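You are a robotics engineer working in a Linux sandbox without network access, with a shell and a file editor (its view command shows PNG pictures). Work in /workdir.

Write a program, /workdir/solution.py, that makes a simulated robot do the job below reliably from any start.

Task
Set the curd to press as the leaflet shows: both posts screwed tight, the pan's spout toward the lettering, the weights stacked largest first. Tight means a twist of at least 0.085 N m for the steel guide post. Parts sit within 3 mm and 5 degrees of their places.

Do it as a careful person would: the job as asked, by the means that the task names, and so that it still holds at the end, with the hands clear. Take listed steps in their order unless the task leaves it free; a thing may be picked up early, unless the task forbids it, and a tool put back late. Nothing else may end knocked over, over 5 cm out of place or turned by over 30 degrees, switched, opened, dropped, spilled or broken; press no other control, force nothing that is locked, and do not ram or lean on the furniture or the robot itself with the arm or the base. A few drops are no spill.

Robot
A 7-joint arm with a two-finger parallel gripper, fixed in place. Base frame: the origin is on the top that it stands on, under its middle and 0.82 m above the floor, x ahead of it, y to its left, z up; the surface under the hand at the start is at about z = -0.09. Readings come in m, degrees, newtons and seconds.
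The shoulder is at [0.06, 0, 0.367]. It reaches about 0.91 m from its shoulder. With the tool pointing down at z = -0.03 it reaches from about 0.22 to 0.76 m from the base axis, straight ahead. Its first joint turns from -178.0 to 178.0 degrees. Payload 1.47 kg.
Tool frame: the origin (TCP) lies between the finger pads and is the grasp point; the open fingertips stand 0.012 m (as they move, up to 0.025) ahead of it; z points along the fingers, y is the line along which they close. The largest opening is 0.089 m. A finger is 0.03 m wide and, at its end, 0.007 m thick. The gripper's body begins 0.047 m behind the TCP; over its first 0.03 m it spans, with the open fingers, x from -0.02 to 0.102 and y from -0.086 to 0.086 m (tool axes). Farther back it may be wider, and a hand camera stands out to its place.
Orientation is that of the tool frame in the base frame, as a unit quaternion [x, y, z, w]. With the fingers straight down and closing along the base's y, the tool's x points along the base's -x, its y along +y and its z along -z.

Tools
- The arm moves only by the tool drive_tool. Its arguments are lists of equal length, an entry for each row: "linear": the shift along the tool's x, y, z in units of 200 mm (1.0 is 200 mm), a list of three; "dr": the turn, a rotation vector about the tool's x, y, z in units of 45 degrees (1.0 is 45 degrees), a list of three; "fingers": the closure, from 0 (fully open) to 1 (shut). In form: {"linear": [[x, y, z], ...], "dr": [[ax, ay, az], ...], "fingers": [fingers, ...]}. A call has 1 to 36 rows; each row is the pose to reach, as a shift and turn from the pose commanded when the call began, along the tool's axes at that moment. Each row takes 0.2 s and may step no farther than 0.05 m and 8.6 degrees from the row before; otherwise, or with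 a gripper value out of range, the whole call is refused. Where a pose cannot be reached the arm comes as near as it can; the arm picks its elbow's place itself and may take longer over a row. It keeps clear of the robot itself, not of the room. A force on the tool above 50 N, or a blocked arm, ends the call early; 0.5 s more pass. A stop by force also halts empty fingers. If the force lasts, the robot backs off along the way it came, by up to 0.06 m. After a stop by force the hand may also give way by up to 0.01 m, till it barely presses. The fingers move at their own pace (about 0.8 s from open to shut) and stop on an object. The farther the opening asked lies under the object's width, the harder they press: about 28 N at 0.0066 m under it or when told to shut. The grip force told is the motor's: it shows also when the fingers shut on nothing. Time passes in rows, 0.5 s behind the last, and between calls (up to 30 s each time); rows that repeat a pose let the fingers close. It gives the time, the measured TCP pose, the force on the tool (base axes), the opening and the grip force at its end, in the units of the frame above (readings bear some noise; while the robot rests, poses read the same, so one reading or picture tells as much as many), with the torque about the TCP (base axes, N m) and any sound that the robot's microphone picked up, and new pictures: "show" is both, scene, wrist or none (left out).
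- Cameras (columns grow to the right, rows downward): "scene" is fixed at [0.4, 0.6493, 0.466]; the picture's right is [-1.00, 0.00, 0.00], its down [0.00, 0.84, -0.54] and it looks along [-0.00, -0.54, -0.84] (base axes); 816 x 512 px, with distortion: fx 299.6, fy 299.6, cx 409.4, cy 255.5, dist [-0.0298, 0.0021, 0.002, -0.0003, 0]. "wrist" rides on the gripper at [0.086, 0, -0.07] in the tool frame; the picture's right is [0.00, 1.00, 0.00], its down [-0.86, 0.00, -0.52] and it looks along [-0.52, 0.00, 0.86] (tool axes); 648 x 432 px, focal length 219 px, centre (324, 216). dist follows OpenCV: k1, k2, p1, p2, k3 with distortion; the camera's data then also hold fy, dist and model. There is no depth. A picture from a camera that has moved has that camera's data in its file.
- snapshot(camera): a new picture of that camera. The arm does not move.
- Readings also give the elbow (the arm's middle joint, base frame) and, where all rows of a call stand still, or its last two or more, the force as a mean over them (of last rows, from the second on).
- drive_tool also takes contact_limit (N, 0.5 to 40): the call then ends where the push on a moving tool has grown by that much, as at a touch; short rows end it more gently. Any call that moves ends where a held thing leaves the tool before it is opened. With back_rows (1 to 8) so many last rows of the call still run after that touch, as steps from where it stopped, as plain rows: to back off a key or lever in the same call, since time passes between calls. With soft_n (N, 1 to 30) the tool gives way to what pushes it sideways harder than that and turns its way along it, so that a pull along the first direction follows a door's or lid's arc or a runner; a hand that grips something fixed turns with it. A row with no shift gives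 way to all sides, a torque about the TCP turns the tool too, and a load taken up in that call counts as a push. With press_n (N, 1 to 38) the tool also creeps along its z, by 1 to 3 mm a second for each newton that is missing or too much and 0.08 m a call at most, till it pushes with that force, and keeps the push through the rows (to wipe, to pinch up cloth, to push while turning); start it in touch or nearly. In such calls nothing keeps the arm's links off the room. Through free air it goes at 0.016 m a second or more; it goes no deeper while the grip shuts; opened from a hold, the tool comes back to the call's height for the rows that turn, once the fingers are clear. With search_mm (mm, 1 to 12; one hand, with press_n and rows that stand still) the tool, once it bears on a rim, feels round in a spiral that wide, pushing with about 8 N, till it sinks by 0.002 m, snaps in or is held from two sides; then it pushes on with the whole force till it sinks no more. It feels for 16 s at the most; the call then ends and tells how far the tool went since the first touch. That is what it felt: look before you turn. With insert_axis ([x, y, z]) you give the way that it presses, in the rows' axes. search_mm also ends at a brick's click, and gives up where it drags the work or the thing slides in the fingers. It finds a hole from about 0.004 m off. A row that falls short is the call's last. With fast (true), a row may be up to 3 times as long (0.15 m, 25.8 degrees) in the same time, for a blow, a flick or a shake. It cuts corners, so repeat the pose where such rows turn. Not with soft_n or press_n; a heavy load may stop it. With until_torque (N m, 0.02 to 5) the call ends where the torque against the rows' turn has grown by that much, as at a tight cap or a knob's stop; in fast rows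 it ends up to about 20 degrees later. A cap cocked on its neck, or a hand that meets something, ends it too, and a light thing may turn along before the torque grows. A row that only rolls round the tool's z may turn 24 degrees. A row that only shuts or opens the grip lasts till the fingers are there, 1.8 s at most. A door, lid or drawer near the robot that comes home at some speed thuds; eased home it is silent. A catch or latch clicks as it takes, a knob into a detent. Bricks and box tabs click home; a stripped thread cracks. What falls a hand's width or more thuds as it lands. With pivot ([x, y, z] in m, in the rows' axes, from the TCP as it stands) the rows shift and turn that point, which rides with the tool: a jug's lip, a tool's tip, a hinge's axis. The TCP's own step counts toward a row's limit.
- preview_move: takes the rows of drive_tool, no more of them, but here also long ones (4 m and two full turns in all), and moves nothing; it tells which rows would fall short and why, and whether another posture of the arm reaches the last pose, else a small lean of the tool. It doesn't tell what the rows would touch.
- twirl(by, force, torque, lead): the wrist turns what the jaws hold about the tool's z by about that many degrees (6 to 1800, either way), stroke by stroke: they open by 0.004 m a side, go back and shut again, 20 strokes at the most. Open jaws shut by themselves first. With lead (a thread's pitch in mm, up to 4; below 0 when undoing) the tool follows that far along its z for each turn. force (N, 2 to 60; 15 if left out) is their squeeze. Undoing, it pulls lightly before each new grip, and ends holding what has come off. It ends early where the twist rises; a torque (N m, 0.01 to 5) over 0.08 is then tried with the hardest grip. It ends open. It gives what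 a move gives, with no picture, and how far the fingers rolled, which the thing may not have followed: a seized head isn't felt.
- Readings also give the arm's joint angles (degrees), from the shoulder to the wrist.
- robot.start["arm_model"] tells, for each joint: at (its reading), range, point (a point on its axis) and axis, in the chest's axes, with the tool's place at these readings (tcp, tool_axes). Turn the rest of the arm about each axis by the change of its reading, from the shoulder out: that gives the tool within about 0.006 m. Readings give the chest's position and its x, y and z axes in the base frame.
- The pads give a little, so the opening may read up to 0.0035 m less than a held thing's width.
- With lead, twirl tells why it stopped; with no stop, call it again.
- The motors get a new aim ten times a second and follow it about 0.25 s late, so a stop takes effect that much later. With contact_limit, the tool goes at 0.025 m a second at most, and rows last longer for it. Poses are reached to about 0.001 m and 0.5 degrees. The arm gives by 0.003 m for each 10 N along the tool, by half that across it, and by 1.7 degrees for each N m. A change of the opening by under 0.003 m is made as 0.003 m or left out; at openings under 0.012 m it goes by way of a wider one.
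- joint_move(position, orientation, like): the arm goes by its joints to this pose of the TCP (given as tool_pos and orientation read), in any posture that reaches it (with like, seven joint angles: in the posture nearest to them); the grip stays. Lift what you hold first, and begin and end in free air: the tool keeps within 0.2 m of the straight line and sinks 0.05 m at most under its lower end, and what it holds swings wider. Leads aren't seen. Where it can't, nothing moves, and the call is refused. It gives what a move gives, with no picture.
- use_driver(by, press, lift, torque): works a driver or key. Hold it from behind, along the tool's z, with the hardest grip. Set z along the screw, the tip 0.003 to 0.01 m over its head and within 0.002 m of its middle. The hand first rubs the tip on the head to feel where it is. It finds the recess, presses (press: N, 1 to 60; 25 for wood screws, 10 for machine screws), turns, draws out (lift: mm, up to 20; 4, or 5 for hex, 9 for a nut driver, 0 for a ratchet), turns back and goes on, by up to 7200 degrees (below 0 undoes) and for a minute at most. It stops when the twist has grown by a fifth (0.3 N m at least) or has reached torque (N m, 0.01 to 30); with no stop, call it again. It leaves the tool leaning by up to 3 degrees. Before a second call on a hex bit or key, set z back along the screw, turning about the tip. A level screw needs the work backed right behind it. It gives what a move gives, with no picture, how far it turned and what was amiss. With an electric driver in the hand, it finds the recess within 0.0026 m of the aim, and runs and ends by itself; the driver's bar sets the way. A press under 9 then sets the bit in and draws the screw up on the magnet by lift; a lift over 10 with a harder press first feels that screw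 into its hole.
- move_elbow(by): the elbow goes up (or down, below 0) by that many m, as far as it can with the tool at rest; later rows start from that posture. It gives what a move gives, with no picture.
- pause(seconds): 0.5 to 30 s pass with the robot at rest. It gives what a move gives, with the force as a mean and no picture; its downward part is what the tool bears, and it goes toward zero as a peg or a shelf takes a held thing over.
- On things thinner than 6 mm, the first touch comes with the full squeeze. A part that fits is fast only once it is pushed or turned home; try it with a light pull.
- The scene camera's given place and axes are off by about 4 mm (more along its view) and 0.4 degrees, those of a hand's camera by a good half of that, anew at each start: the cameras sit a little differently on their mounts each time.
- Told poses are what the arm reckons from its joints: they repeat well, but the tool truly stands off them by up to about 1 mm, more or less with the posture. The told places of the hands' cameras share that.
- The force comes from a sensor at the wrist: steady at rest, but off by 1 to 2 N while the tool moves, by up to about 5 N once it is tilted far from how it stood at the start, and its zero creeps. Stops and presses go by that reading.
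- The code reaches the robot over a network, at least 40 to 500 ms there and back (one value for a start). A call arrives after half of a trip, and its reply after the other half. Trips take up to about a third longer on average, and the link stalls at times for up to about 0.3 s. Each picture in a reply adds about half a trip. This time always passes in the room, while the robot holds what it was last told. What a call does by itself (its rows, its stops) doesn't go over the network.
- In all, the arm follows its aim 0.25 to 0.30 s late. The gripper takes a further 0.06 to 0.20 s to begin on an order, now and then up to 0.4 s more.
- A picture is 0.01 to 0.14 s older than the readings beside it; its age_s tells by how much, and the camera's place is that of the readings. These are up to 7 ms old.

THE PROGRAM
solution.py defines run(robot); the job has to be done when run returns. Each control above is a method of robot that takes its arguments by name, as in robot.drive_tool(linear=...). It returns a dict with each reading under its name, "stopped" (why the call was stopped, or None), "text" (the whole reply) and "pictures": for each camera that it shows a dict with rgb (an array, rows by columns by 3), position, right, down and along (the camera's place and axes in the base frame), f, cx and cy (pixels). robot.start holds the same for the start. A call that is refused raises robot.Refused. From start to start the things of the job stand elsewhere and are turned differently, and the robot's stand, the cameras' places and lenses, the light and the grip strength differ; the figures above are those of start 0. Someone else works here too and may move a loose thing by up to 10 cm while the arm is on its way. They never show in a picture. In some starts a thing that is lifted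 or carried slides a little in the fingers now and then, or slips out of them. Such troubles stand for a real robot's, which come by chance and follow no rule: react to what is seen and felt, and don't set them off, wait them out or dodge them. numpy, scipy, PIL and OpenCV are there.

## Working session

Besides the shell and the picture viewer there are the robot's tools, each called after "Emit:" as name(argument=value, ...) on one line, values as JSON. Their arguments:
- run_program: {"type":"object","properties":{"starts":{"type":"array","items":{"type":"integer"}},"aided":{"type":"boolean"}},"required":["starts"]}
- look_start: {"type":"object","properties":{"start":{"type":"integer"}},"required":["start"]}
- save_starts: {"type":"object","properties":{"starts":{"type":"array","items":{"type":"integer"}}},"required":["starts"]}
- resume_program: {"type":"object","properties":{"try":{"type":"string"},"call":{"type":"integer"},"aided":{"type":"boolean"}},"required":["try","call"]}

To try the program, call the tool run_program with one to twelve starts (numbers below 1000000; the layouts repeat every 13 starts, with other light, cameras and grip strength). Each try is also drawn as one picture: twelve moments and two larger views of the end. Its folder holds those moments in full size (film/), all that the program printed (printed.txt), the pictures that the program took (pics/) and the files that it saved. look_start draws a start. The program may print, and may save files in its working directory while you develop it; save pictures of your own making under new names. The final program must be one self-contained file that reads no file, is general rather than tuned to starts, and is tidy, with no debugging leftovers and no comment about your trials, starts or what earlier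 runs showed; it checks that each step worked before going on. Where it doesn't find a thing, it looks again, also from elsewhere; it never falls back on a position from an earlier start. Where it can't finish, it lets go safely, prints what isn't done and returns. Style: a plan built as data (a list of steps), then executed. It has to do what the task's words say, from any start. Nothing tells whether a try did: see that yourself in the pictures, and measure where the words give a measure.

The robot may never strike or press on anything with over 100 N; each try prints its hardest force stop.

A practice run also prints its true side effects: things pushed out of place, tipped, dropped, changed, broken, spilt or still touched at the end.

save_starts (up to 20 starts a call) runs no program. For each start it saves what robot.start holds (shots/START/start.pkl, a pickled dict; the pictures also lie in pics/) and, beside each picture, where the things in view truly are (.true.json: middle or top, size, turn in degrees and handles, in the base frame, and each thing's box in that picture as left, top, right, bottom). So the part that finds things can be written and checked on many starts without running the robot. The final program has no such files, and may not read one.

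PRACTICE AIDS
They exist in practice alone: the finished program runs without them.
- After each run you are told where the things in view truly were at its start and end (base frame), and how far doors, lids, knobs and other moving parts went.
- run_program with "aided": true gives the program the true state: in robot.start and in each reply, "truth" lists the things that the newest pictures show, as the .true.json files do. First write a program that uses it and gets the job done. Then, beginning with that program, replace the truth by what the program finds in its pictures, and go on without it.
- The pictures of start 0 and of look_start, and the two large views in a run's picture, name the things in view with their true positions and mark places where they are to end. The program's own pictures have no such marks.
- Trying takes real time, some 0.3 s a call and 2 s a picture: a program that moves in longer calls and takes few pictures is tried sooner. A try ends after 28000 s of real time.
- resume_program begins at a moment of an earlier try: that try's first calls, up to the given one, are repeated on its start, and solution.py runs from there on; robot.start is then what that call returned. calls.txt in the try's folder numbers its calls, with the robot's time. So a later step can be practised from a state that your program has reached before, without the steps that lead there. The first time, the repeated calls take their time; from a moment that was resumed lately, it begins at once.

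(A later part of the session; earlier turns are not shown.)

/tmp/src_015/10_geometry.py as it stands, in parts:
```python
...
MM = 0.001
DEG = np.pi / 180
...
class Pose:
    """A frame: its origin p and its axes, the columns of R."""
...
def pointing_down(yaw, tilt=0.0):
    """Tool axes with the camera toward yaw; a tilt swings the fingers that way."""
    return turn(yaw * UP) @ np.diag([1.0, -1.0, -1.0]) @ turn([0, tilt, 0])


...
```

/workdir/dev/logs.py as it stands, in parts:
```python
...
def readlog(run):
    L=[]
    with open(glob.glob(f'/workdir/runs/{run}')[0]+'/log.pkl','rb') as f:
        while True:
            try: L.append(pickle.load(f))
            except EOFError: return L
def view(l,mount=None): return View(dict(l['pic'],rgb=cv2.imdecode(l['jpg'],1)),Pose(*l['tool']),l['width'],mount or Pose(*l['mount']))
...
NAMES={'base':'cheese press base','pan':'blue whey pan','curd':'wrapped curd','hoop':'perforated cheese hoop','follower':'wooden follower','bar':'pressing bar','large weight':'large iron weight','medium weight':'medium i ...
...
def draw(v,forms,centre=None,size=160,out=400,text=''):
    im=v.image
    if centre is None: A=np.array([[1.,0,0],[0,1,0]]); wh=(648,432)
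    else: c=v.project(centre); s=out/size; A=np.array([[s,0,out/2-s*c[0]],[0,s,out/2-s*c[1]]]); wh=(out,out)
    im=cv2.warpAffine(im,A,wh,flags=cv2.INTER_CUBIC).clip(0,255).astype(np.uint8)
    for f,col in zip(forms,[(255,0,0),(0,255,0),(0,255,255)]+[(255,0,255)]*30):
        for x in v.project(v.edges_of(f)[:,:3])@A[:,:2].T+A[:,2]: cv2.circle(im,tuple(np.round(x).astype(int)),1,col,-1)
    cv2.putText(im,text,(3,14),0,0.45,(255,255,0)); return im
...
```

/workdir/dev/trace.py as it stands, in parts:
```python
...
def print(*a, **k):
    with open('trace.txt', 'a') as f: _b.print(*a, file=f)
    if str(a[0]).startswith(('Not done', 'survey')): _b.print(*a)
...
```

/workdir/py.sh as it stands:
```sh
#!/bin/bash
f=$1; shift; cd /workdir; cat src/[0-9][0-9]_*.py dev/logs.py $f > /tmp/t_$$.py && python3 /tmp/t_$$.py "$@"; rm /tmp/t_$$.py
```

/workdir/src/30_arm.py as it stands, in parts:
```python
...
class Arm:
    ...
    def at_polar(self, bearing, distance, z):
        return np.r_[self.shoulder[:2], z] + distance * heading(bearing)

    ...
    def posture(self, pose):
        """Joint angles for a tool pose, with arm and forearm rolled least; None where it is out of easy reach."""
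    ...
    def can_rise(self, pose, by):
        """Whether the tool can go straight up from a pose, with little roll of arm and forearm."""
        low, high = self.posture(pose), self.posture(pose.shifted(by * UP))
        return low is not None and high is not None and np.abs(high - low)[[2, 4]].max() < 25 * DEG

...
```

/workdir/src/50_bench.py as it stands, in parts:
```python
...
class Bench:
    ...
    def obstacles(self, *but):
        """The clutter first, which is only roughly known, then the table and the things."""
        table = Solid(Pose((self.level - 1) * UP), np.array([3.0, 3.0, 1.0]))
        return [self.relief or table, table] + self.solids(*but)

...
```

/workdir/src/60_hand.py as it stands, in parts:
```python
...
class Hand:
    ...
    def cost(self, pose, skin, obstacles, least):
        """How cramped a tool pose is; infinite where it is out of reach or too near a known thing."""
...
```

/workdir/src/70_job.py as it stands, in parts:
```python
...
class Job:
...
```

```bash
cd /workdir && F='s/ \[[0-9.]*s\]$//; s/  */ /g; s/miss \[[^]]*\] //; s/ F \[/ F[/'; echo "--40 curd"; grep -B7 "place curd: a move ended" runs/017_start40/trace.txt | sed "$F" | cut -c1-150; echo "--45"; awk '/choose_grasp: small/{f=1} f{print; n++} n>44{exit}' runs/017_start45/trace.txt | grep -v "^   view" | sed "$F" | cut -c1-150; echo "--47"; grep -B9 "place pan: the fingers did" runs/017_start47/trace.txt | sed "$F" | cut -c1-170
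```

```text
--40 curd
 447.1 drive place/take p [480.9 483.4 -10.8] F[0.3, 0.5, 0.1] w 45.2 g 3.1 
 view 45
 in_fingers: curd 0.40 hold [ 0.1 -0.1 34.5] [-0.2 0. ] err [ 0.7 0.1 -0.3] lean 1.3/0
 451.1 drive insert/carry p [480.5 482.9 88.7] F[0.6, 0.4, 0.1] w 45.2 g 3.1 
 view 46
 in_fingers: curd 0.71 hold [ 0.1 -0.1 34.4] [-0.9 0. ] err [ 0.2 -0.7 -0.7] lean 0.7/0
 455.1 joint insert/carry p [529. 189.4 89. ] F[0.4, 0.4, -0.1] w 45.2 g 3.3 NOT OK short 
place curd: a move ended early
--45
 choose_grasp: small weight r 0.207 tilt 5 at [ 1.2 0.7 29.6] yaw 1
 805.9 drive take/reach_for p [498.9 -21.8 242.2] F[-0.2, 0.6, 0.5] w 61.6 g 0.1 
 807.6 drive take/reach_for p [499.1 -23. 294.2] F[-0.5, 0.9, 0.4] w 61.6 g 0.0 
 809.2 joint take/reach_for p [295.3 131. 294.1] F[-0.2, 0.6, -0.2] w 61.6 g 0.0 
 817.2 drive take/reach_for p [295.6 131.3 119.6] F[-0.1, 0.7, 0.1] w 61.6 g 0.0 
 search: small weight 0.69 err [-1. 0.4 -0.3] lean 0.0/0
 822.4 drive take/reach_for p [241.8 101.4 69.6] F[-0.1, 0.7, 0.3] w 61.6 g 0.1 
 search: small weight 0.60 err [-0.9 0.4 -0.2] lean 0.0/0
 825.6 drive take/reach_for p [242. 100.9 29.3] F[-0.2, 0.7, 0.4] w 61.6 g 0.1 
 827.3 drive place/take p [241.9 100.8 29.3] F[-0.1, 1.0, 0.3] w 42.0 g 27.7 
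 830.1 drive place/take p [241.6 101.1 74.3] F[0.0, 0.6, -1.9] w 42.0 g 27.8 
 in_fingers: small weight 0.71 hold [ 1.3 -0. 29.4] [-4.8 -0. ] err [-0.5 0.5 -0.1] lean 0.3/0
 route: NONE margin 0.008
place small weight: there is no clear way
 835.2 drive attempt/back_off p [242.3 101.2 124.7] F[0.3, 1.0, -1.5] w 42.0 g 27.3 
 attempt: place small weight try 1 NOT DONE t=835
 838.6 drive insert/carry p [242. 101.3 250.4] F[0.1, 0.7, 0.1] w 40.5 g 1.3 
 in_fingers: small weight 0.26 hold [ 6. -0.1 31.6] [-23.1 0.3] err [ 1.7 1.2 214.8] lean 18.8/7 SLID
 844.0 drive insert/carry p [242.2 101.2 249.4] F[0.2, 0.7, -0.1] w 54.5 g 0.1 
 TROUBLE in joint_move insert/carry: it slipped out of the fingers
place small weight: it slipped out of the fingers
 846.8 drive attempt/back_off p [241.7 101.2 299.8] F[-0.5, 0.9, -0.1] w 54.5 g 0.0 
 attempt: place small weight try 2 NOT DONE t=847
 848.5 drive place/find_again p [241.7 101.2 299.6] F[-0.6, 0.6, 0.1] w 88.8 g 0.1 
 850.6 joint overview/views_from p [608.5 188.9 329.3] F[-0.4, 0.6, 0.0] w 88.8 g 0.2 
 852.6 joint overview/views_from p [418.8 124.3 330.1] F[0.1, 0.6, 0.2] w 88.8 g 0.0 
 855.1 joint overview/views_from p [355. 239.5 329.9] F[-0.1, 0.8, 0.0] w 88.8 g 0.0 
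 857.0 joint overview/views_from p [510.7 365.1 329.4] F[-0.3, 0.6, 0.1] w 88.8 g 0.0 
 seek: small weight 4 views 0.76 at [239.3 99.6 -0.3] leeway 0 err [-0.7 -0.4 -0.3] lean 0.0/0
 choose_grasp: small weight r 0.205 tilt 5 at [ 1.2 0.7 29.6] yaw 1
 867.9 drive take/reach_for p [510.7 364.7 329.4] F[-0.3, 1.1, 0.1] w 62.9 g 0.1 
 869.8 joint take/reach_for p [295.9 130. 294. ] F[-0.1, 0.2, 0.5] w 62.9 g 0.1 
 877.6 drive take/reach_for p [296.3 130.4 119.5] F[0.0, 0.8, 0.0] w 62.9 g 0.2 
 search: small weight 0.73 err [-0.8 -0.2 -0.3] lean 0.0/0
 883.0 drive take/reach_for p [240.4 99.7 69. ] F[0.1, 0.4, 0.0] w 62.9 g 0.1 
--47
 369.1 drive take/reach_for p [570.2 14. 157.3] F[0.5, 0.0, 0.0] w 23.1 g 0.1 
 372.5 joint take/reach_for p [ 589.5 -293.9 157. ] F[0.5, 0.3, 0.1] w 23.1 g 0.0 
 378.2 drive take/reach_for p [ 590. -293.5 32.2] F[0.4, 0.3, 0.2] w 23.1 g 0.1 
 view 34
 search: pan 0.82 err [-0.1 -0.2 -0.1] lean 0.0/0 yaw 0.3
 382.2 drive take/reach_for p [ 590.5 -293.3 -17.3] F[0.3, 0.2, 0.0] w 23.1 g 0.0 
 view 35
 search: pan 0.74 err [-0.2 0.1 -0. ] lean 0.0/0 yaw 0.2
 385.7 drive take/reach_for p [ 590.4 -293.4 -55.7] F[0.7, 0.0, 0.4] w 23.1 g 0.0 NOT OK stopped in row 10: the force on the tool changed by as much as was ask 
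place pan: the fingers did not get round it
```

```bash
cd /workdir && F='s/ \[[0-9.]*s\]$//; s/  */ /g; s/miss \[[^]]*\] //; s/ F \[/ F[/'; awk '/seek: follower 8/{f=1} f{print; n++} n>26{exit}' runs/017_start40/trace.txt | sed "$F" | cut -c1-150; cat > /tmp/d4.py <<'EOF'
ims=[]
for run,name,t0 in (('017_start48','follower',541),('017_start40','follower',575),('017_start37','pan',408)):
    L=readlog(run)
    c=[l for l in L if l['time']>t0 and 'overview' in l['where']][:4]
    T=[t for l in c for t in l['truth'] if t['name']==NAMES[name]][0]; p=np.array(T['centre']); print(T)
    ims.append(np.hstack([draw(view(l),[],p,size=90 if name!='pan' else 250,out=300,text=run+' '+name) for l in c]))
cv2.imwrite('/tmp/d4.png',np.vstack(ims)[...,::-1])
EOF
./py.sh /tmp/d4.py
```

```text
 seek: follower 8 views 0.43 at [782.9 87.9 -61. ] leeway 0 err [-0. 0.1 1.1] lean 73.5/107
 choose_grasp: follower r 0.728 tilt 90 at [ 0. 18. 43.] yaw -27
 644.0 drive take/reach_for p [ 610.2 -184.1 240.6] F[0.2, 0.8, 1.0] w 46.8 g 0.0 
 645.9 joint take/reach_for p [739.5 104. 33.8] F[0.5, 0.8, 0.4] w 46.8 g 0.0 
 view 75
 search: follower MISSING
 650.1 drive take/reach_for p [740.2 104.1 -15.7] F[0.5, 0.8, 0.7] w 46.8 g 0.1 
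 view 76
 search: follower MISSING
 653.7 drive take/reach_for p [740.3 103.4 -55.4] F[0.4, 0.5, 0.8] w 46.8 g 0.0 
 655.7 drive place/take p [739.4 103.6 -55. ] F[0.3, 0.0, 1.8] w 25.7 g 27.9 
 658.5 drive place/take p [739.5 103.5 -10.3] F[0.2, 0.4, -0.1] w 25.7 g 27.6 
 view 77
 in_fingers: follower 0.73 hold [43. 0.2 17.8] [-57.3 -0.2] err [ 1. -0.5 1.8] lean 73.0/107
 660.4 drive put_down/carry p [738.9 103.3 3.7] F[0.0, 0.3, 0.7] w 25.7 g 28.5 
 view 78
 in_fingers: follower 0.78 hold [42.9 0.2 17.7] [-57.3 -0.1] err [ 0.3 -0.7 1.6] lean 72.6/107
 663.2 joint put_down/carry p [733.8 101.7 3.8] F[0.2, 0.9, 0.9] w 25.7 g 27.4 
 view 79
 in_fingers: follower 0.76 hold [42.9 0.2 17.8] [-57.3 -0.1] err [0.9 0.2 1.3] lean 73.1/106
 665.6 drive put_down/carry p [734.2 101.8 -21.6] F[-0.1, 0.7, 0.5] w 25.7 g 27.4 
 view 80
 in_fingers: follower 0.72 hold [42.8 0.2 17.9] [-57.3 -0.1] err [1.3 0.2 0.8] lean 73.0/106
 668.4 drive put_down/lower p [733.6 102. -29.7] F[0.2, 0.2, 0.3] w 25.7 g 27.4 
 669.6 drive put_down/lower p [733.5 101.8 -34.2] F[0.0, 0.3, 0.9] w 25.7 g 28.2 
 674.4 drive put_down/lower p [734.7 102.2 -54.8] F[0.2, 0.7, 1.6] w 25.7 g 27.6 NOT OK stopped in row 20: the force on the tool changed by as much as
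 lower: True above 1.1
{'name': 'wooden follower', 'centre': [0.624, 0.333, -0.07], 'size': [0.053, 0.053, 0.056], 'yaw': -168.0, 'tilt': 107, 'foot_top_z': [-0.112, -0.027]}
{'name': 'wooden follower', 'centre': [0.758, 0.097, -0.07], 'size': [0.053, 0.053, 0.056], 'yaw': 83.0, 'tilt': 107, 'foot_top_z': [-0.114, -0.026]}
{'name': 'blue whey pan', 'centre': [0.805, 0.299, -0.079], 'size': [0.096, 0.122, 0.022], 'yaw': -142.0, 'tilt': 0, 'foot_top_z': [-0.09, -0.068]}
```

View /tmp/d4.png

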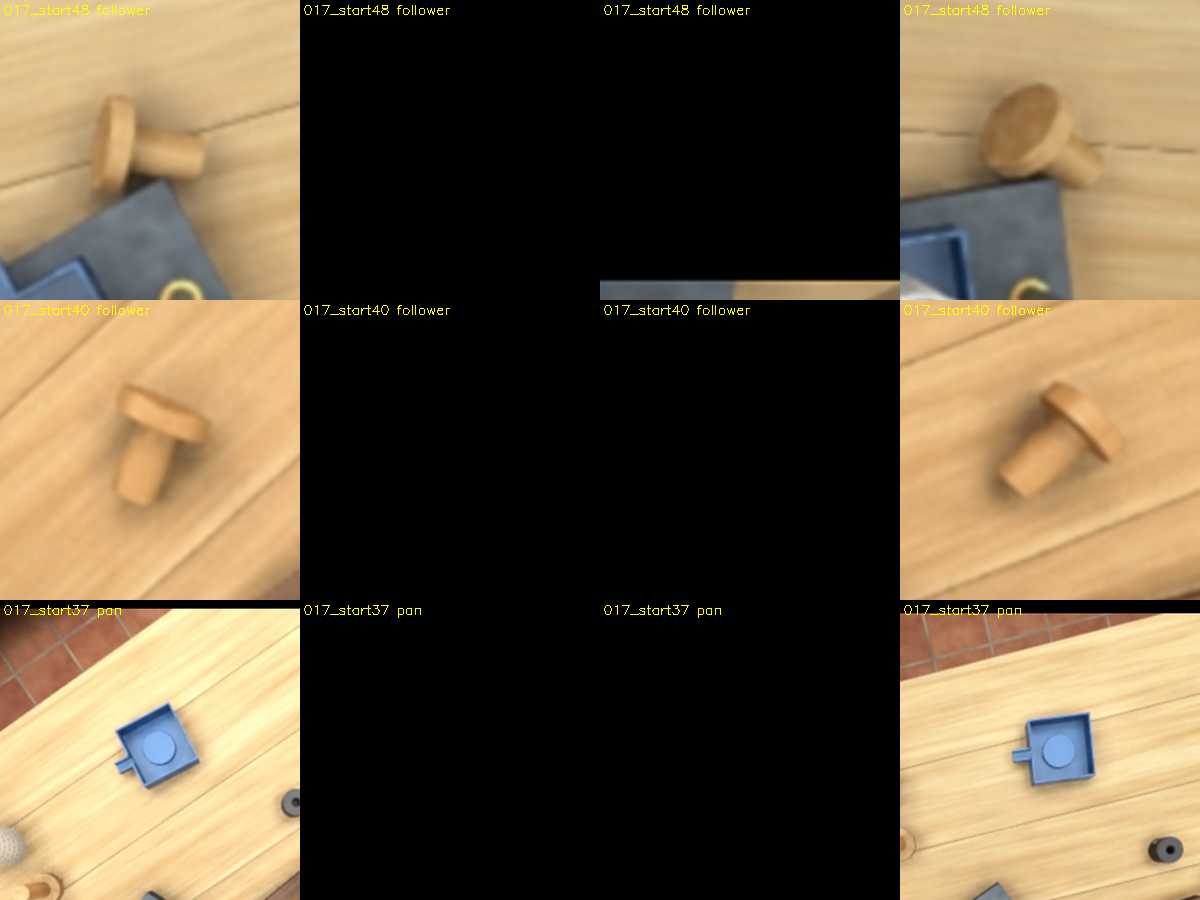

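```bash
cd /workdir
cat > /tmp/d8.py <<'EOF'
J=Job(_Robot); J.bench.level=-0.09; H=J.hand; A=J.arm; print(np.degrees(A.range).T)
skin=H.skin(0.04); ob=J.bench.obstacles()
for tilt in (36,45,54,68):
    print('tilt',tilt,' columns: direction of the fingers relative to outward 0..180 step 15; camera above')
    for r in (0.3,0.38,0.46,0.54,0.62,0.7):
        row=''
        for d in range(0,181,15):
            P=Pose(A.at_polar(0,r,-0.09+0.04),pointing_down(d*DEG,tilt*DEG)); q=A.posture(P)
            row+='      .     ' if q is None else ' %3d,%3d,%3d'%tuple(np.degrees(q[[2,4,5]])) if H.cost(P,skin,ob,1*MM)<np.inf and A.can_rise(P,0.05) else '      x     '
        print('%.2f'%r,row)
EOF
./py.sh /tmp/d8.py
```

```text
[[-175. -116. -175.   -3. -175.  -95. -175.]
 [ 175.  118.  175.  181.  175.  178.  175.]]
tilt 36  columns: direction of the fingers relative to outward 0..180 step 15; camera above
0.30       x           x           x       28,-14,-34  32,-10,-18  33, -4, -3  32,  1,  8  28,  6, 19  21, 10, 28  14,  9, 35   8,  7, 40      .           .     
0.38    0,  0,-68   7,-14,-62  20,-20,-46  31,-14,-28  36, -8,-11  37,  0,  3  33,  6, 16  26, 11, 28  19, 12, 38  12, 10, 46   8,  7, 51      .           .     
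0.46    0,  0,-53   9,-12,-49  23,-17,-36  34,-11,-19  38, -3, -3  37,  4, 11  31, 12, 25  23, 14, 38  17, 13, 48  11, 10, 57   7,  7, 64   3,  3, 68      .     
0.54    0,  0,-40  12,-11,-36  27,-13,-24  36, -6,-10  38,  2,  5  34, 10, 20  27, 14, 35  20, 14, 49  15, 12, 61  10,  9, 72   7,  6, 81   3,  3, 89      .     
0.62    0,  0,-28  15, -8,-24  29, -7,-13  36,  0,  0  35,  9, 15  29, 14, 32  22, 15, 48  17, 14, 65      .           .           .           .           .     
0.70    0,  0,-14  17, -2,-10  29,  1,  0  32,  8, 13  28, 14, 30  22, 16, 50      .           .           .           .           .           .           .     
tilt 45  columns: direction of the fingers relative to outward 0..180 step 15; camera above
0.30       .           .       29,-13,-44  32,-11,-26  34, -7, -9  36, -2,  5  34,  4, 18  28, 10, 30  20, 13, 40  13, 11, 48   8,  7, 53      .           .     
0.38    0,  0,-82   0,-20,-77  28,-23,-46  37,-13,-23  40, -6, -5  40,  0, 10  35,  9, 25  26, 15, 38  18, 14, 50  13, 11, 58   8,  8, 65      .           .     
0.46    0,  0,-67   4,-19,-63  29,-23,-40  40,-12,-18  43, -3,  0  41,  6, 16  33, 14, 33  24, 16, 48  17, 14, 60  12, 11, 70   7,  7, 78      .           .     
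0.54    0,  0,-54   8,-18,-49  33,-20,-30  43, -9,-11  44,  1,  7  39, 12, 25  29, 17, 43  22, 17, 59  16, 14, 74  11, 11, 92      .           .           .     
0.62    0,  0,-41  14,-17,-36  37,-15,-19  45, -2, -2  42,  9, 16  34, 17, 36  25, 19, 56      .           .           .           .           .           .     
0.70    0,  0,-28  22,-12,-22  40, -5, -7  43,  8,  9  36, 17, 30  26, 21, 56      .           .           .           .           .           .           .     
tilt 54  columns: direction of the fingers relative to outward 0..180 step 15; camera above
0.30       .           .           x       32, -8,-14  35, -5,  1  36,  1, 15  33,  8, 29  26, 14, 42  18, 14, 52  12, 12, 60   8,  8, 66      .           .     
0.38       .           .       37,-12,-34  39,-10,-15  41, -4,  2  41,  3, 19  35, 13, 35  26, 17, 49  18, 15, 61  12, 12, 71   8,  8, 78      .           .     
0.46    0,  0,-80  -4,-21,-78  41,-19,-34  45,-10,-13  46, -2,  5  43,  8, 24  34, 17, 42  24, 18, 58  18, 16, 72  12, 12, 84   8,  8, 95   4,  4,105      .     
0.54    0,  0,-67   0,-22,-64  42,-22,-30  49, -9, -8  48,  2, 11  42, 14, 31  31, 20, 51  23, 19, 70  17, 16, 92      .           .           .           .     
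0.62    0,  0,-53   3,-25,-50  46,-19,-21  52, -3,  0  48, 11, 20  37, 20, 42  27, 22, 66      .           .           .           .           .           .     
0.70    0,  0,-39  11,-29,-34  52,-11,-11  52,  8,  9  41, 22, 33      .           .           .           .           .           .           .           .     
tilt 68  columns: direction of the fingers relative to outward 0..180 step 15; camera above
0.30       .           .           x           x       34, -1, 18  35,  6, 32  31, 12, 46  23, 16, 59  17, 15, 70  12, 12, 78   7,  8, 85      .           .     
0.38       .           .       34, -7,-15  39, -6,  0  42, -1, 17  40,  8, 34  33, 17, 51  24, 19, 66  18, 17, 79  13, 13, 90   8,  9,100      .           .     
0.46       .           .           .       46, -7,  0  48,  0, 18  44, 12, 38  33, 20, 57  25, 21, 75  18, 18, 92      .           .           .           .     
0.54    0,  0,-82 -11,-17,-83      .       54, -5,  1  52,  6, 22  43, 19, 44  32, 23, 67  25, 23, 93      .           .           .           .           .     
0.62    0,  0,-69  -9,-20,-69      .       60,  0,  6  53, 16, 30  40, 26, 56      .           .           .           .           .           .           .     
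0.70    0,  0,-54 -11,-24,-54      .       63, 14, 16  46, 29, 44      .           .           .           .           .           .           .           .     
```

```bash
cd /workdir && ls && cat build.sh && wc -l src/* && cat src/10_geometry* src/20_shapes*
```

```text
build.sh
dev
pics
py.sh
runs
shots
solution.py
src
start0
#!/bin/bash
cd /workdir; cat src/[0-9][0-9]_*.py > solution.py
for f in "$@"; do cat dev/$f.py >> solution.py; done
python3 -m py_compile solution.py && rm -rf __pycache__
  145 src/10_geometry.py
  168 src/20_shapes.py
   92 src/30_arm.py
  309 src/40_vision.py
  262 src/50_bench.py
  188 src/60_hand.py
  521 src/70_job.py
 1685 total
import re
from collections import Counter
from contextlib import suppress
from copy import copy
from dataclasses import dataclass, field

import cv2
import numpy as np
from scipy import ndimage
from scipy.spatial.transform import Rotation

MM = 0.001
DEG = np.pi / 180
UP = np.array([0.0, 0.0, 1.0])


class Trouble(Exception):
    """A step did not come off as meant."""


# ---------------------------------------------------------------- geometry

def unit(v):
    return v / np.linalg.norm(v, axis=-1, keepdims=True)


def wrap(angle):
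    return (angle + np.pi) % (2 * np.pi) - np.pi


def turn(vector):
    return cv2.Rodrigues(np.asarray(vector, float))[0]


def turn_of(matrix):
    return Rotation.from_matrix(matrix).as_rotvec()


def heading(yaw):
    return np.array([np.cos(yaw), np.sin(yaw), 0.0])


@dataclass
class Pose:
    """A frame: its origin p and its axes, the columns of R."""
    p: np.ndarray
    R: np.ndarray = field(default_factory=lambda: np.eye(3))

    def __matmul__(self, other):
        return Pose(self.place(other.p), self.R @ other.R)

    def place(self, local):
        return np.asarray(local) @ self.R.T + self.p

    def local(self, points):
        return (points - self.p) @ self.R

    def inverse(self):
        return Pose(-self.p @ self.R, self.R.T)

    def shifted(self, by):
        return Pose(self.p + by, self.R)

    def turned(self, vector, about):
        Q = turn(vector)
        return Pose(about + Q @ (self.p - about), Q @ self.R)

    @property
    def yaw(self):
        return np.arctan2(self.R[1, 0], self.R[0, 0])

    @property
    def lean(self):
        return np.arccos(min(1.0, abs(self.R[2, 2])))

    @property
    def fallen(self):
        return bool(self.lean > 45 * DEG)


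def close(a, b, distance, angle):
    """Whether two poses differ by less than so many millimetres and degrees."""
    return np.linalg.norm(a.p - b.p) < distance * MM and np.linalg.norm(turn_of(a.R.T @ b.R)) < angle * DEG


def upright(p, yaw=0.0):
    return Pose(np.array(p, float), turn(yaw * UP))


def pointing_down(yaw, tilt=0.0):
    """Tool axes with the camera toward yaw; a tilt swings the fingers that way."""
    return turn(yaw * UP) @ np.diag([1.0, -1.0, -1.0]) @ turn([0, tilt, 0])


@dataclass
class Solid:
    """A box, or a cylinder along z, about the origin of its pose."""
    pose: Pose
    half: np.ndarray
    round: bool = False

    def at(self, pose):
        return Solid(pose @ self.pose, self.half, self.round)

    def distance(self, points):
        local = self.pose.local(points)
        out = np.abs(local) - self.half
        if self.round:
            out[..., 0] = np.hypot(local[..., 0], local[..., 1]) - self.half[0]
            out = out[..., ::2]
        return np.linalg.norm(np.maximum(out, 0), axis=-1) + np.minimum(out.max(-1), 0)

    def hides(self, points, eye, slack=0.4 * MM):
        """Which points lie behind the solid as seen from eye."""
        a, half = self.pose.local(points), self.half - slack
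        d = self.pose.local(eye) - a + 1e-12
        ends = np.stack([(-half - a) / d, (half - a) / d])
        enter, leave = ends.min(0), ends.max(0)
        if self.round:
            dd, ad = (d[:, :2] ** 2).sum(1), (a[:, :2] * d[:, :2]).sum(1)
            root = np.sqrt(np.maximum(ad ** 2 - dd * ((a[:, :2] ** 2).sum(1) - half[0] ** 2), 0))
            enter[:, 0], leave[:, 0] = (-ad - root) / dd, (-ad + root) / dd
        return np.maximum(enter.max(1), 0) < np.minimum(leave.min(1), 1)

    def skin(self, pitch):
        """Points over the surface, about pitch apart."""
        spans = [np.linspace(-h, h, 2 + int(2 * h / pitch)) for h in self.half]
        if self.round:
            ring = np.linspace(0, 2 * np.pi, 8 + int(6 * self.half[0] / pitch), endpoint=False)
            grid = np.array([self.half[0] * heading(a) + z * UP for a in ring for z in spans[2]])
        else:
            grid = np.stack(np.meshgrid(*spans), -1).reshape(-1, 3)
            grid = grid[np.isclose(np.abs(grid), self.half).any(1)]
        return self.pose.place(grid)


def block(x, y, z):
    """A box from three spans in millimetres."""
    spans = np.sort(np.array([x, y, z], float)) * MM
    return Solid(Pose(spans.mean(1)), np.ptp(spans, axis=1) / 2)


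def rod(radius, z, x=0, y=0):
    """An upright cylinder, in millimetres."""
    return Solid(Pose(np.array([x, y, np.mean(z)]) * MM), np.array([radius, radius, np.ptp(z) / 2]) * MM, True)


# ---------------------------------------------------------------- what the things look like

# Colours as log ratios (red to green, blue to green, green), less those of the table top.
WOOD = (0.0, 0.0, 0.0)
SLATE = (-0.23, 0.36, -0.39)
BLUE = (-0.5, 0.61, -0.23)
CREAM = (-0.15, 0.28, 0.22)
WALNUT = (0.1, 0.08, -0.53)
IRON = (-0.16, 0.31, -0.62)
STEEL = (-0.17, 0.34, 0.15)
PINE = (-0.05, 0.05, 0.08)
PAPER = (-0.14, 0.27, -0.04)


@dataclass(eq=False)
class Shape:
    """Solids that block sight and motion, edges (point, direction) and spots (point, colour)."""
    solids: list
    edges: np.ndarray
    spots: np.ndarray
    symmetry: float = 0.0

    def at(self, pose):
        return Shape([s.at(pose) for s in self.solids],
                     np.c_[pose.place(self.edges[:, :3]), self.edges[:, 3:] @ pose.R.T],
                     np.c_[pose.place(self.spots[:, :3]), self.spots[:, 3:]], self.symmetry)

    def __add__(self, other):
        return Shape(self.solids + other.solids, np.vstack([self.edges, other.edges]),
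                     np.vstack([self.spots, other.spots]), self.symmetry)

    def squeezed(self, share):
        """Narrowed along y, as a soft thing is by the fingers."""
        edges = self.edges * (1, share, 1, 1, share, 1)
        return Shape(self.solids, np.c_[edges[:, :3], unit(edges[:, 3:])], self.spots, self.symmetry)

    def flank(self):
        """Spots along the top of its first solid, for when it lies on its side."""
        body = self.solids[0]
        spine = body.pose.place(np.linspace(-0.8, 0.8, 9)[:, None] * body.half * np.eye(3)[2 * body.round]) + 0.1 * UP
        for _ in range(4):
            spine -= body.distance(spine)[:, None] * UP
        return np.c_[spine, np.tile(self.spots[0, 3:], (len(spine), 1))]

    def from_above(self):
        """What shows of it from high above while it lies on its side."""
        eye = self.middle + UP
        edges = self.contour(eye)
        hidden = np.any([s.hides(edges[:, :3], eye) for s in self.solids], axis=0)
        return Shape(self.solids, edges[~hidden], self.flank(), 2 * np.pi)

    @property
    def radius(self):
        return np.hypot(*self.edges[:, :2].T).max()

    @property
    def middle(self):
        return (self.edges[:, :3].min(0) + self.edges[:, :3].max(0)) / 2

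    @property
    def end_for_end(self):
        return Pose(2 * self.middle, turn([np.pi, 0, 0]))

    def turns(self, pose):
        """The poses in which it looks as at pose; for a round thing, some of them."""
        return [pose @ upright(np.zeros(3), yaw) for yaw in np.arange(0, 2 * np.pi - DEG, self.symmetry or 15 * DEG)]

    def like(self, pose, other):
        """Of the poses in which it looks as at pose, the one nearest to other."""
        yaw = (pose.inverse() @ other).yaw
        return pose @ upright(np.zeros(3), round(yaw / self.symmetry) * self.symmetry if self.symmetry else yaw)

    def contour(self, eye):
        """The edges, and the outlines of the round solids as seen from eye."""
        rows = [self.edges]
        for s in self.solids:
            x, y, _ = s.pose.local(eye)
            if s.round and s.half[2] > 2 * MM and np.hypot(x, y) > 1.3 * s.half[0]:
                for side in (-1, 1):
                    rim = s.half[0] * heading(np.arctan2(y, x) + side * np.arccos(s.half[0] / np.hypot(x, y)))
                    rows.append(line(*s.pose.place([rim - s.half[2] * UP, rim + s.half[2] * UP])))
        return np.vstack(rows)


def line(a, b, pitch=3 * MM):
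    count = max(1, round(np.linalg.norm(b - a) / pitch))
    share = (np.arange(count)[:, None] + 0.5) / count
    return np.c_[a + share * (b - a), np.tile(unit(b - a), (count, 1))]


def path(corners, z):
    """Edges along level corners, in millimetres."""
    corners = np.c_[corners, np.full(len(corners), z)] * MM
    return np.vstack([line(a, b) for a, b in zip(corners, corners[1:])])


def frame(x, y, z):
    return path([(x, y), (-x, y), (-x, -y), (x, -y), (x, y)], z)


def ring(radius, z, x=0, y=0):
    angles = np.linspace(0, 2 * np.pi, max(16, round(2 * radius)), endpoint=False)
    return np.array([np.r_[(radius * heading(a) + (x, y, z)) * MM, heading(a + np.pi / 2)] for a in angles])


def patch(colour, xs, ys, z):
    return np.array([(x * MM, y * MM, z * MM, *colour) for x in xs for y in ys])


def band(colour, radius, z):
    return np.array([(*(radius * heading(a) + z * UP) * MM, *colour) for a in np.arange(0, 360, 30) * DEG])


def shape(solids, edges, spots, symmetry=0):
    """Symmetry is the turn, in degrees, after which a thing looks the same; 0 for a round one."""
    return Shape(solids, np.vstack(edges), np.vstack(spots), symmetry * DEG)


def weight_shape(radius, height):
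    return shape([rod(radius - 0.15, (0.5, height - 0.2))],
                 [ring(radius - 0.4, height - 0.5), ring(7.6, height), ring(radius - 0.25, 0.9)],
                 [band(IRON, radius - 6, height)])


def pan_shape():
    def rim(a):
        return path([(8, -a), (a, -a), (a, a), (-a, a), (-a, -a), (-8, -a)], 22)
    walls = [block((-48, 48), (side * 45.3, side * 48), (0, 22)) for side in (-1, 1)]
    walls += [block((side * 45.3, side * 48), (-48, 48), (0, 22)) for side in (-1, 1)]
    return shape(walls + [block((-48, 48), (-48, 48), (0, 4)), block((-8, 8), (-74, -48), (4, 12.5)), rod(25, (4, 10))],
                 [rim(47.8), rim(45.2), frame(47.2, 47.2, 0), frame(45.2, 45.2, 4), ring(24.8, 10),
                  path([(7.7, -48), (7.7, -73), (-7.7, -73), (-7.7, -48)], 12.5)],
                 [band(BLUE, 18, 10), patch(BLUE, (-2, 2), (-68, -63, -58), 12.6)], 360)


def leaflet_shape():
    face = Solid(Pose(np.array([0, -21.5, 132]) * MM, turn([-29 * DEG, 0, 0])), np.array([210, 1.5, 152]) * MM)
    corners = face.pose.place(np.array([(1, -1, 1), (-1, -1, 1), (-1, -1, -1), (1, -1, -1), (1, -1, 1)]) * face.half)
    props = [block((-200, 200), (y, 96), (0, 1.6 * (y + 96))) for y in (-60, -20, 20)]
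    spots = [patch(PAPER, (-202, 202), [0.554 * z - 99], z) for z in range(10, 260, 30)]
    spots += [patch(WOOD, (-222, 222), [0.554 * z - 99], z) for z in range(0, 70, 10)]
    spots += [patch(PAPER, (-120, -40, 40, 120), [0.554 * z - 99], z) for z in (10, 130, 250)]
    return shape([face] + props, [line(a, b, 6 * MM) for a, b in zip(corners, corners[1:])],
                 spots + [patch(WOOD, range(-200, 201, 50), [-110], 0)], 360)


STUDS = (-85, 85)
RACK_HOLES = (-30, 30)
BASE = shape([block((-110, 110), (-65, 65), (0, 24.4))] + [rod(3.9, (27, 38), x) for x in STUDS],
             [frame(109.8, 64.9, 24.4), frame(109.8, 64.9, 0), frame(49, 49, 24.4)]
             + [ring(11, 27, x) for x in STUDS] + [ring(3, 39, x) for x in STUDS],
             [patch(SLATE, (-100, -62, 62, 100), (-54, -27, 27, 54), 24.4)], 180)
POST = shape([rod(8, (0, 157))], [ring(5.6, 160), ring(8, 0)], [band(STEEL, 2.5, 160)])
RACK = shape([block((-55, 55), (-32, 32), (0, 36))], [frame(55, 32, 35.7), frame(55, 32, 0)],
             [patch(PINE, (-45, -15, 15, 45), (-22, 22), 36)], 180)
PAN = pan_shape()
CURD = shape([rod(25.6, (8, 36)), rod(22.5, (0, 40))], [ring(23.7, 40), ring(25.3, 1.7)], [band(CREAM, 16, 40)])
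HOOP = shape([rod(30.5, (0, 70))], [ring(30.5, 70), ring(28, 70), ring(30.5, 0.5)], [band(CREAM, 29.2, 70)])
FOLLOWER = shape([rod(26.2, (0.6, 11.6)), rod(13, (11.6, 55.6))],
                 [ring(26.1, 11.4), ring(26.2, 0.9), ring(12.6, 55.4), ring(12.9, 12.9)], [band(WOOD, 8, 56)])
BAR = shape([block((-106, 106), (-22, 22), (0, 15.8)), rod(6, (15.8, 98))],
            [frame(105.8, 21.8, 15.8), frame(105.8, 21.8, 0.4), ring(3.6, 100)] + [ring(8.8, 15.8, x) for x in STUDS],
            [patch(WALNUT, (-101, -65, -35, 35, 65, 101), (-14, 14), 15.8)], 180)
LARGE, MEDIUM, SMALL = weight_shape(29, 28), weight_shape(25, 23), weight_shape(21, 22)
COASTER = shape([rod(44, (0, 6))], [ring(44, 6)], [band(CREAM, 32, 6)])
LEAFLET = leaflet_shape()
```

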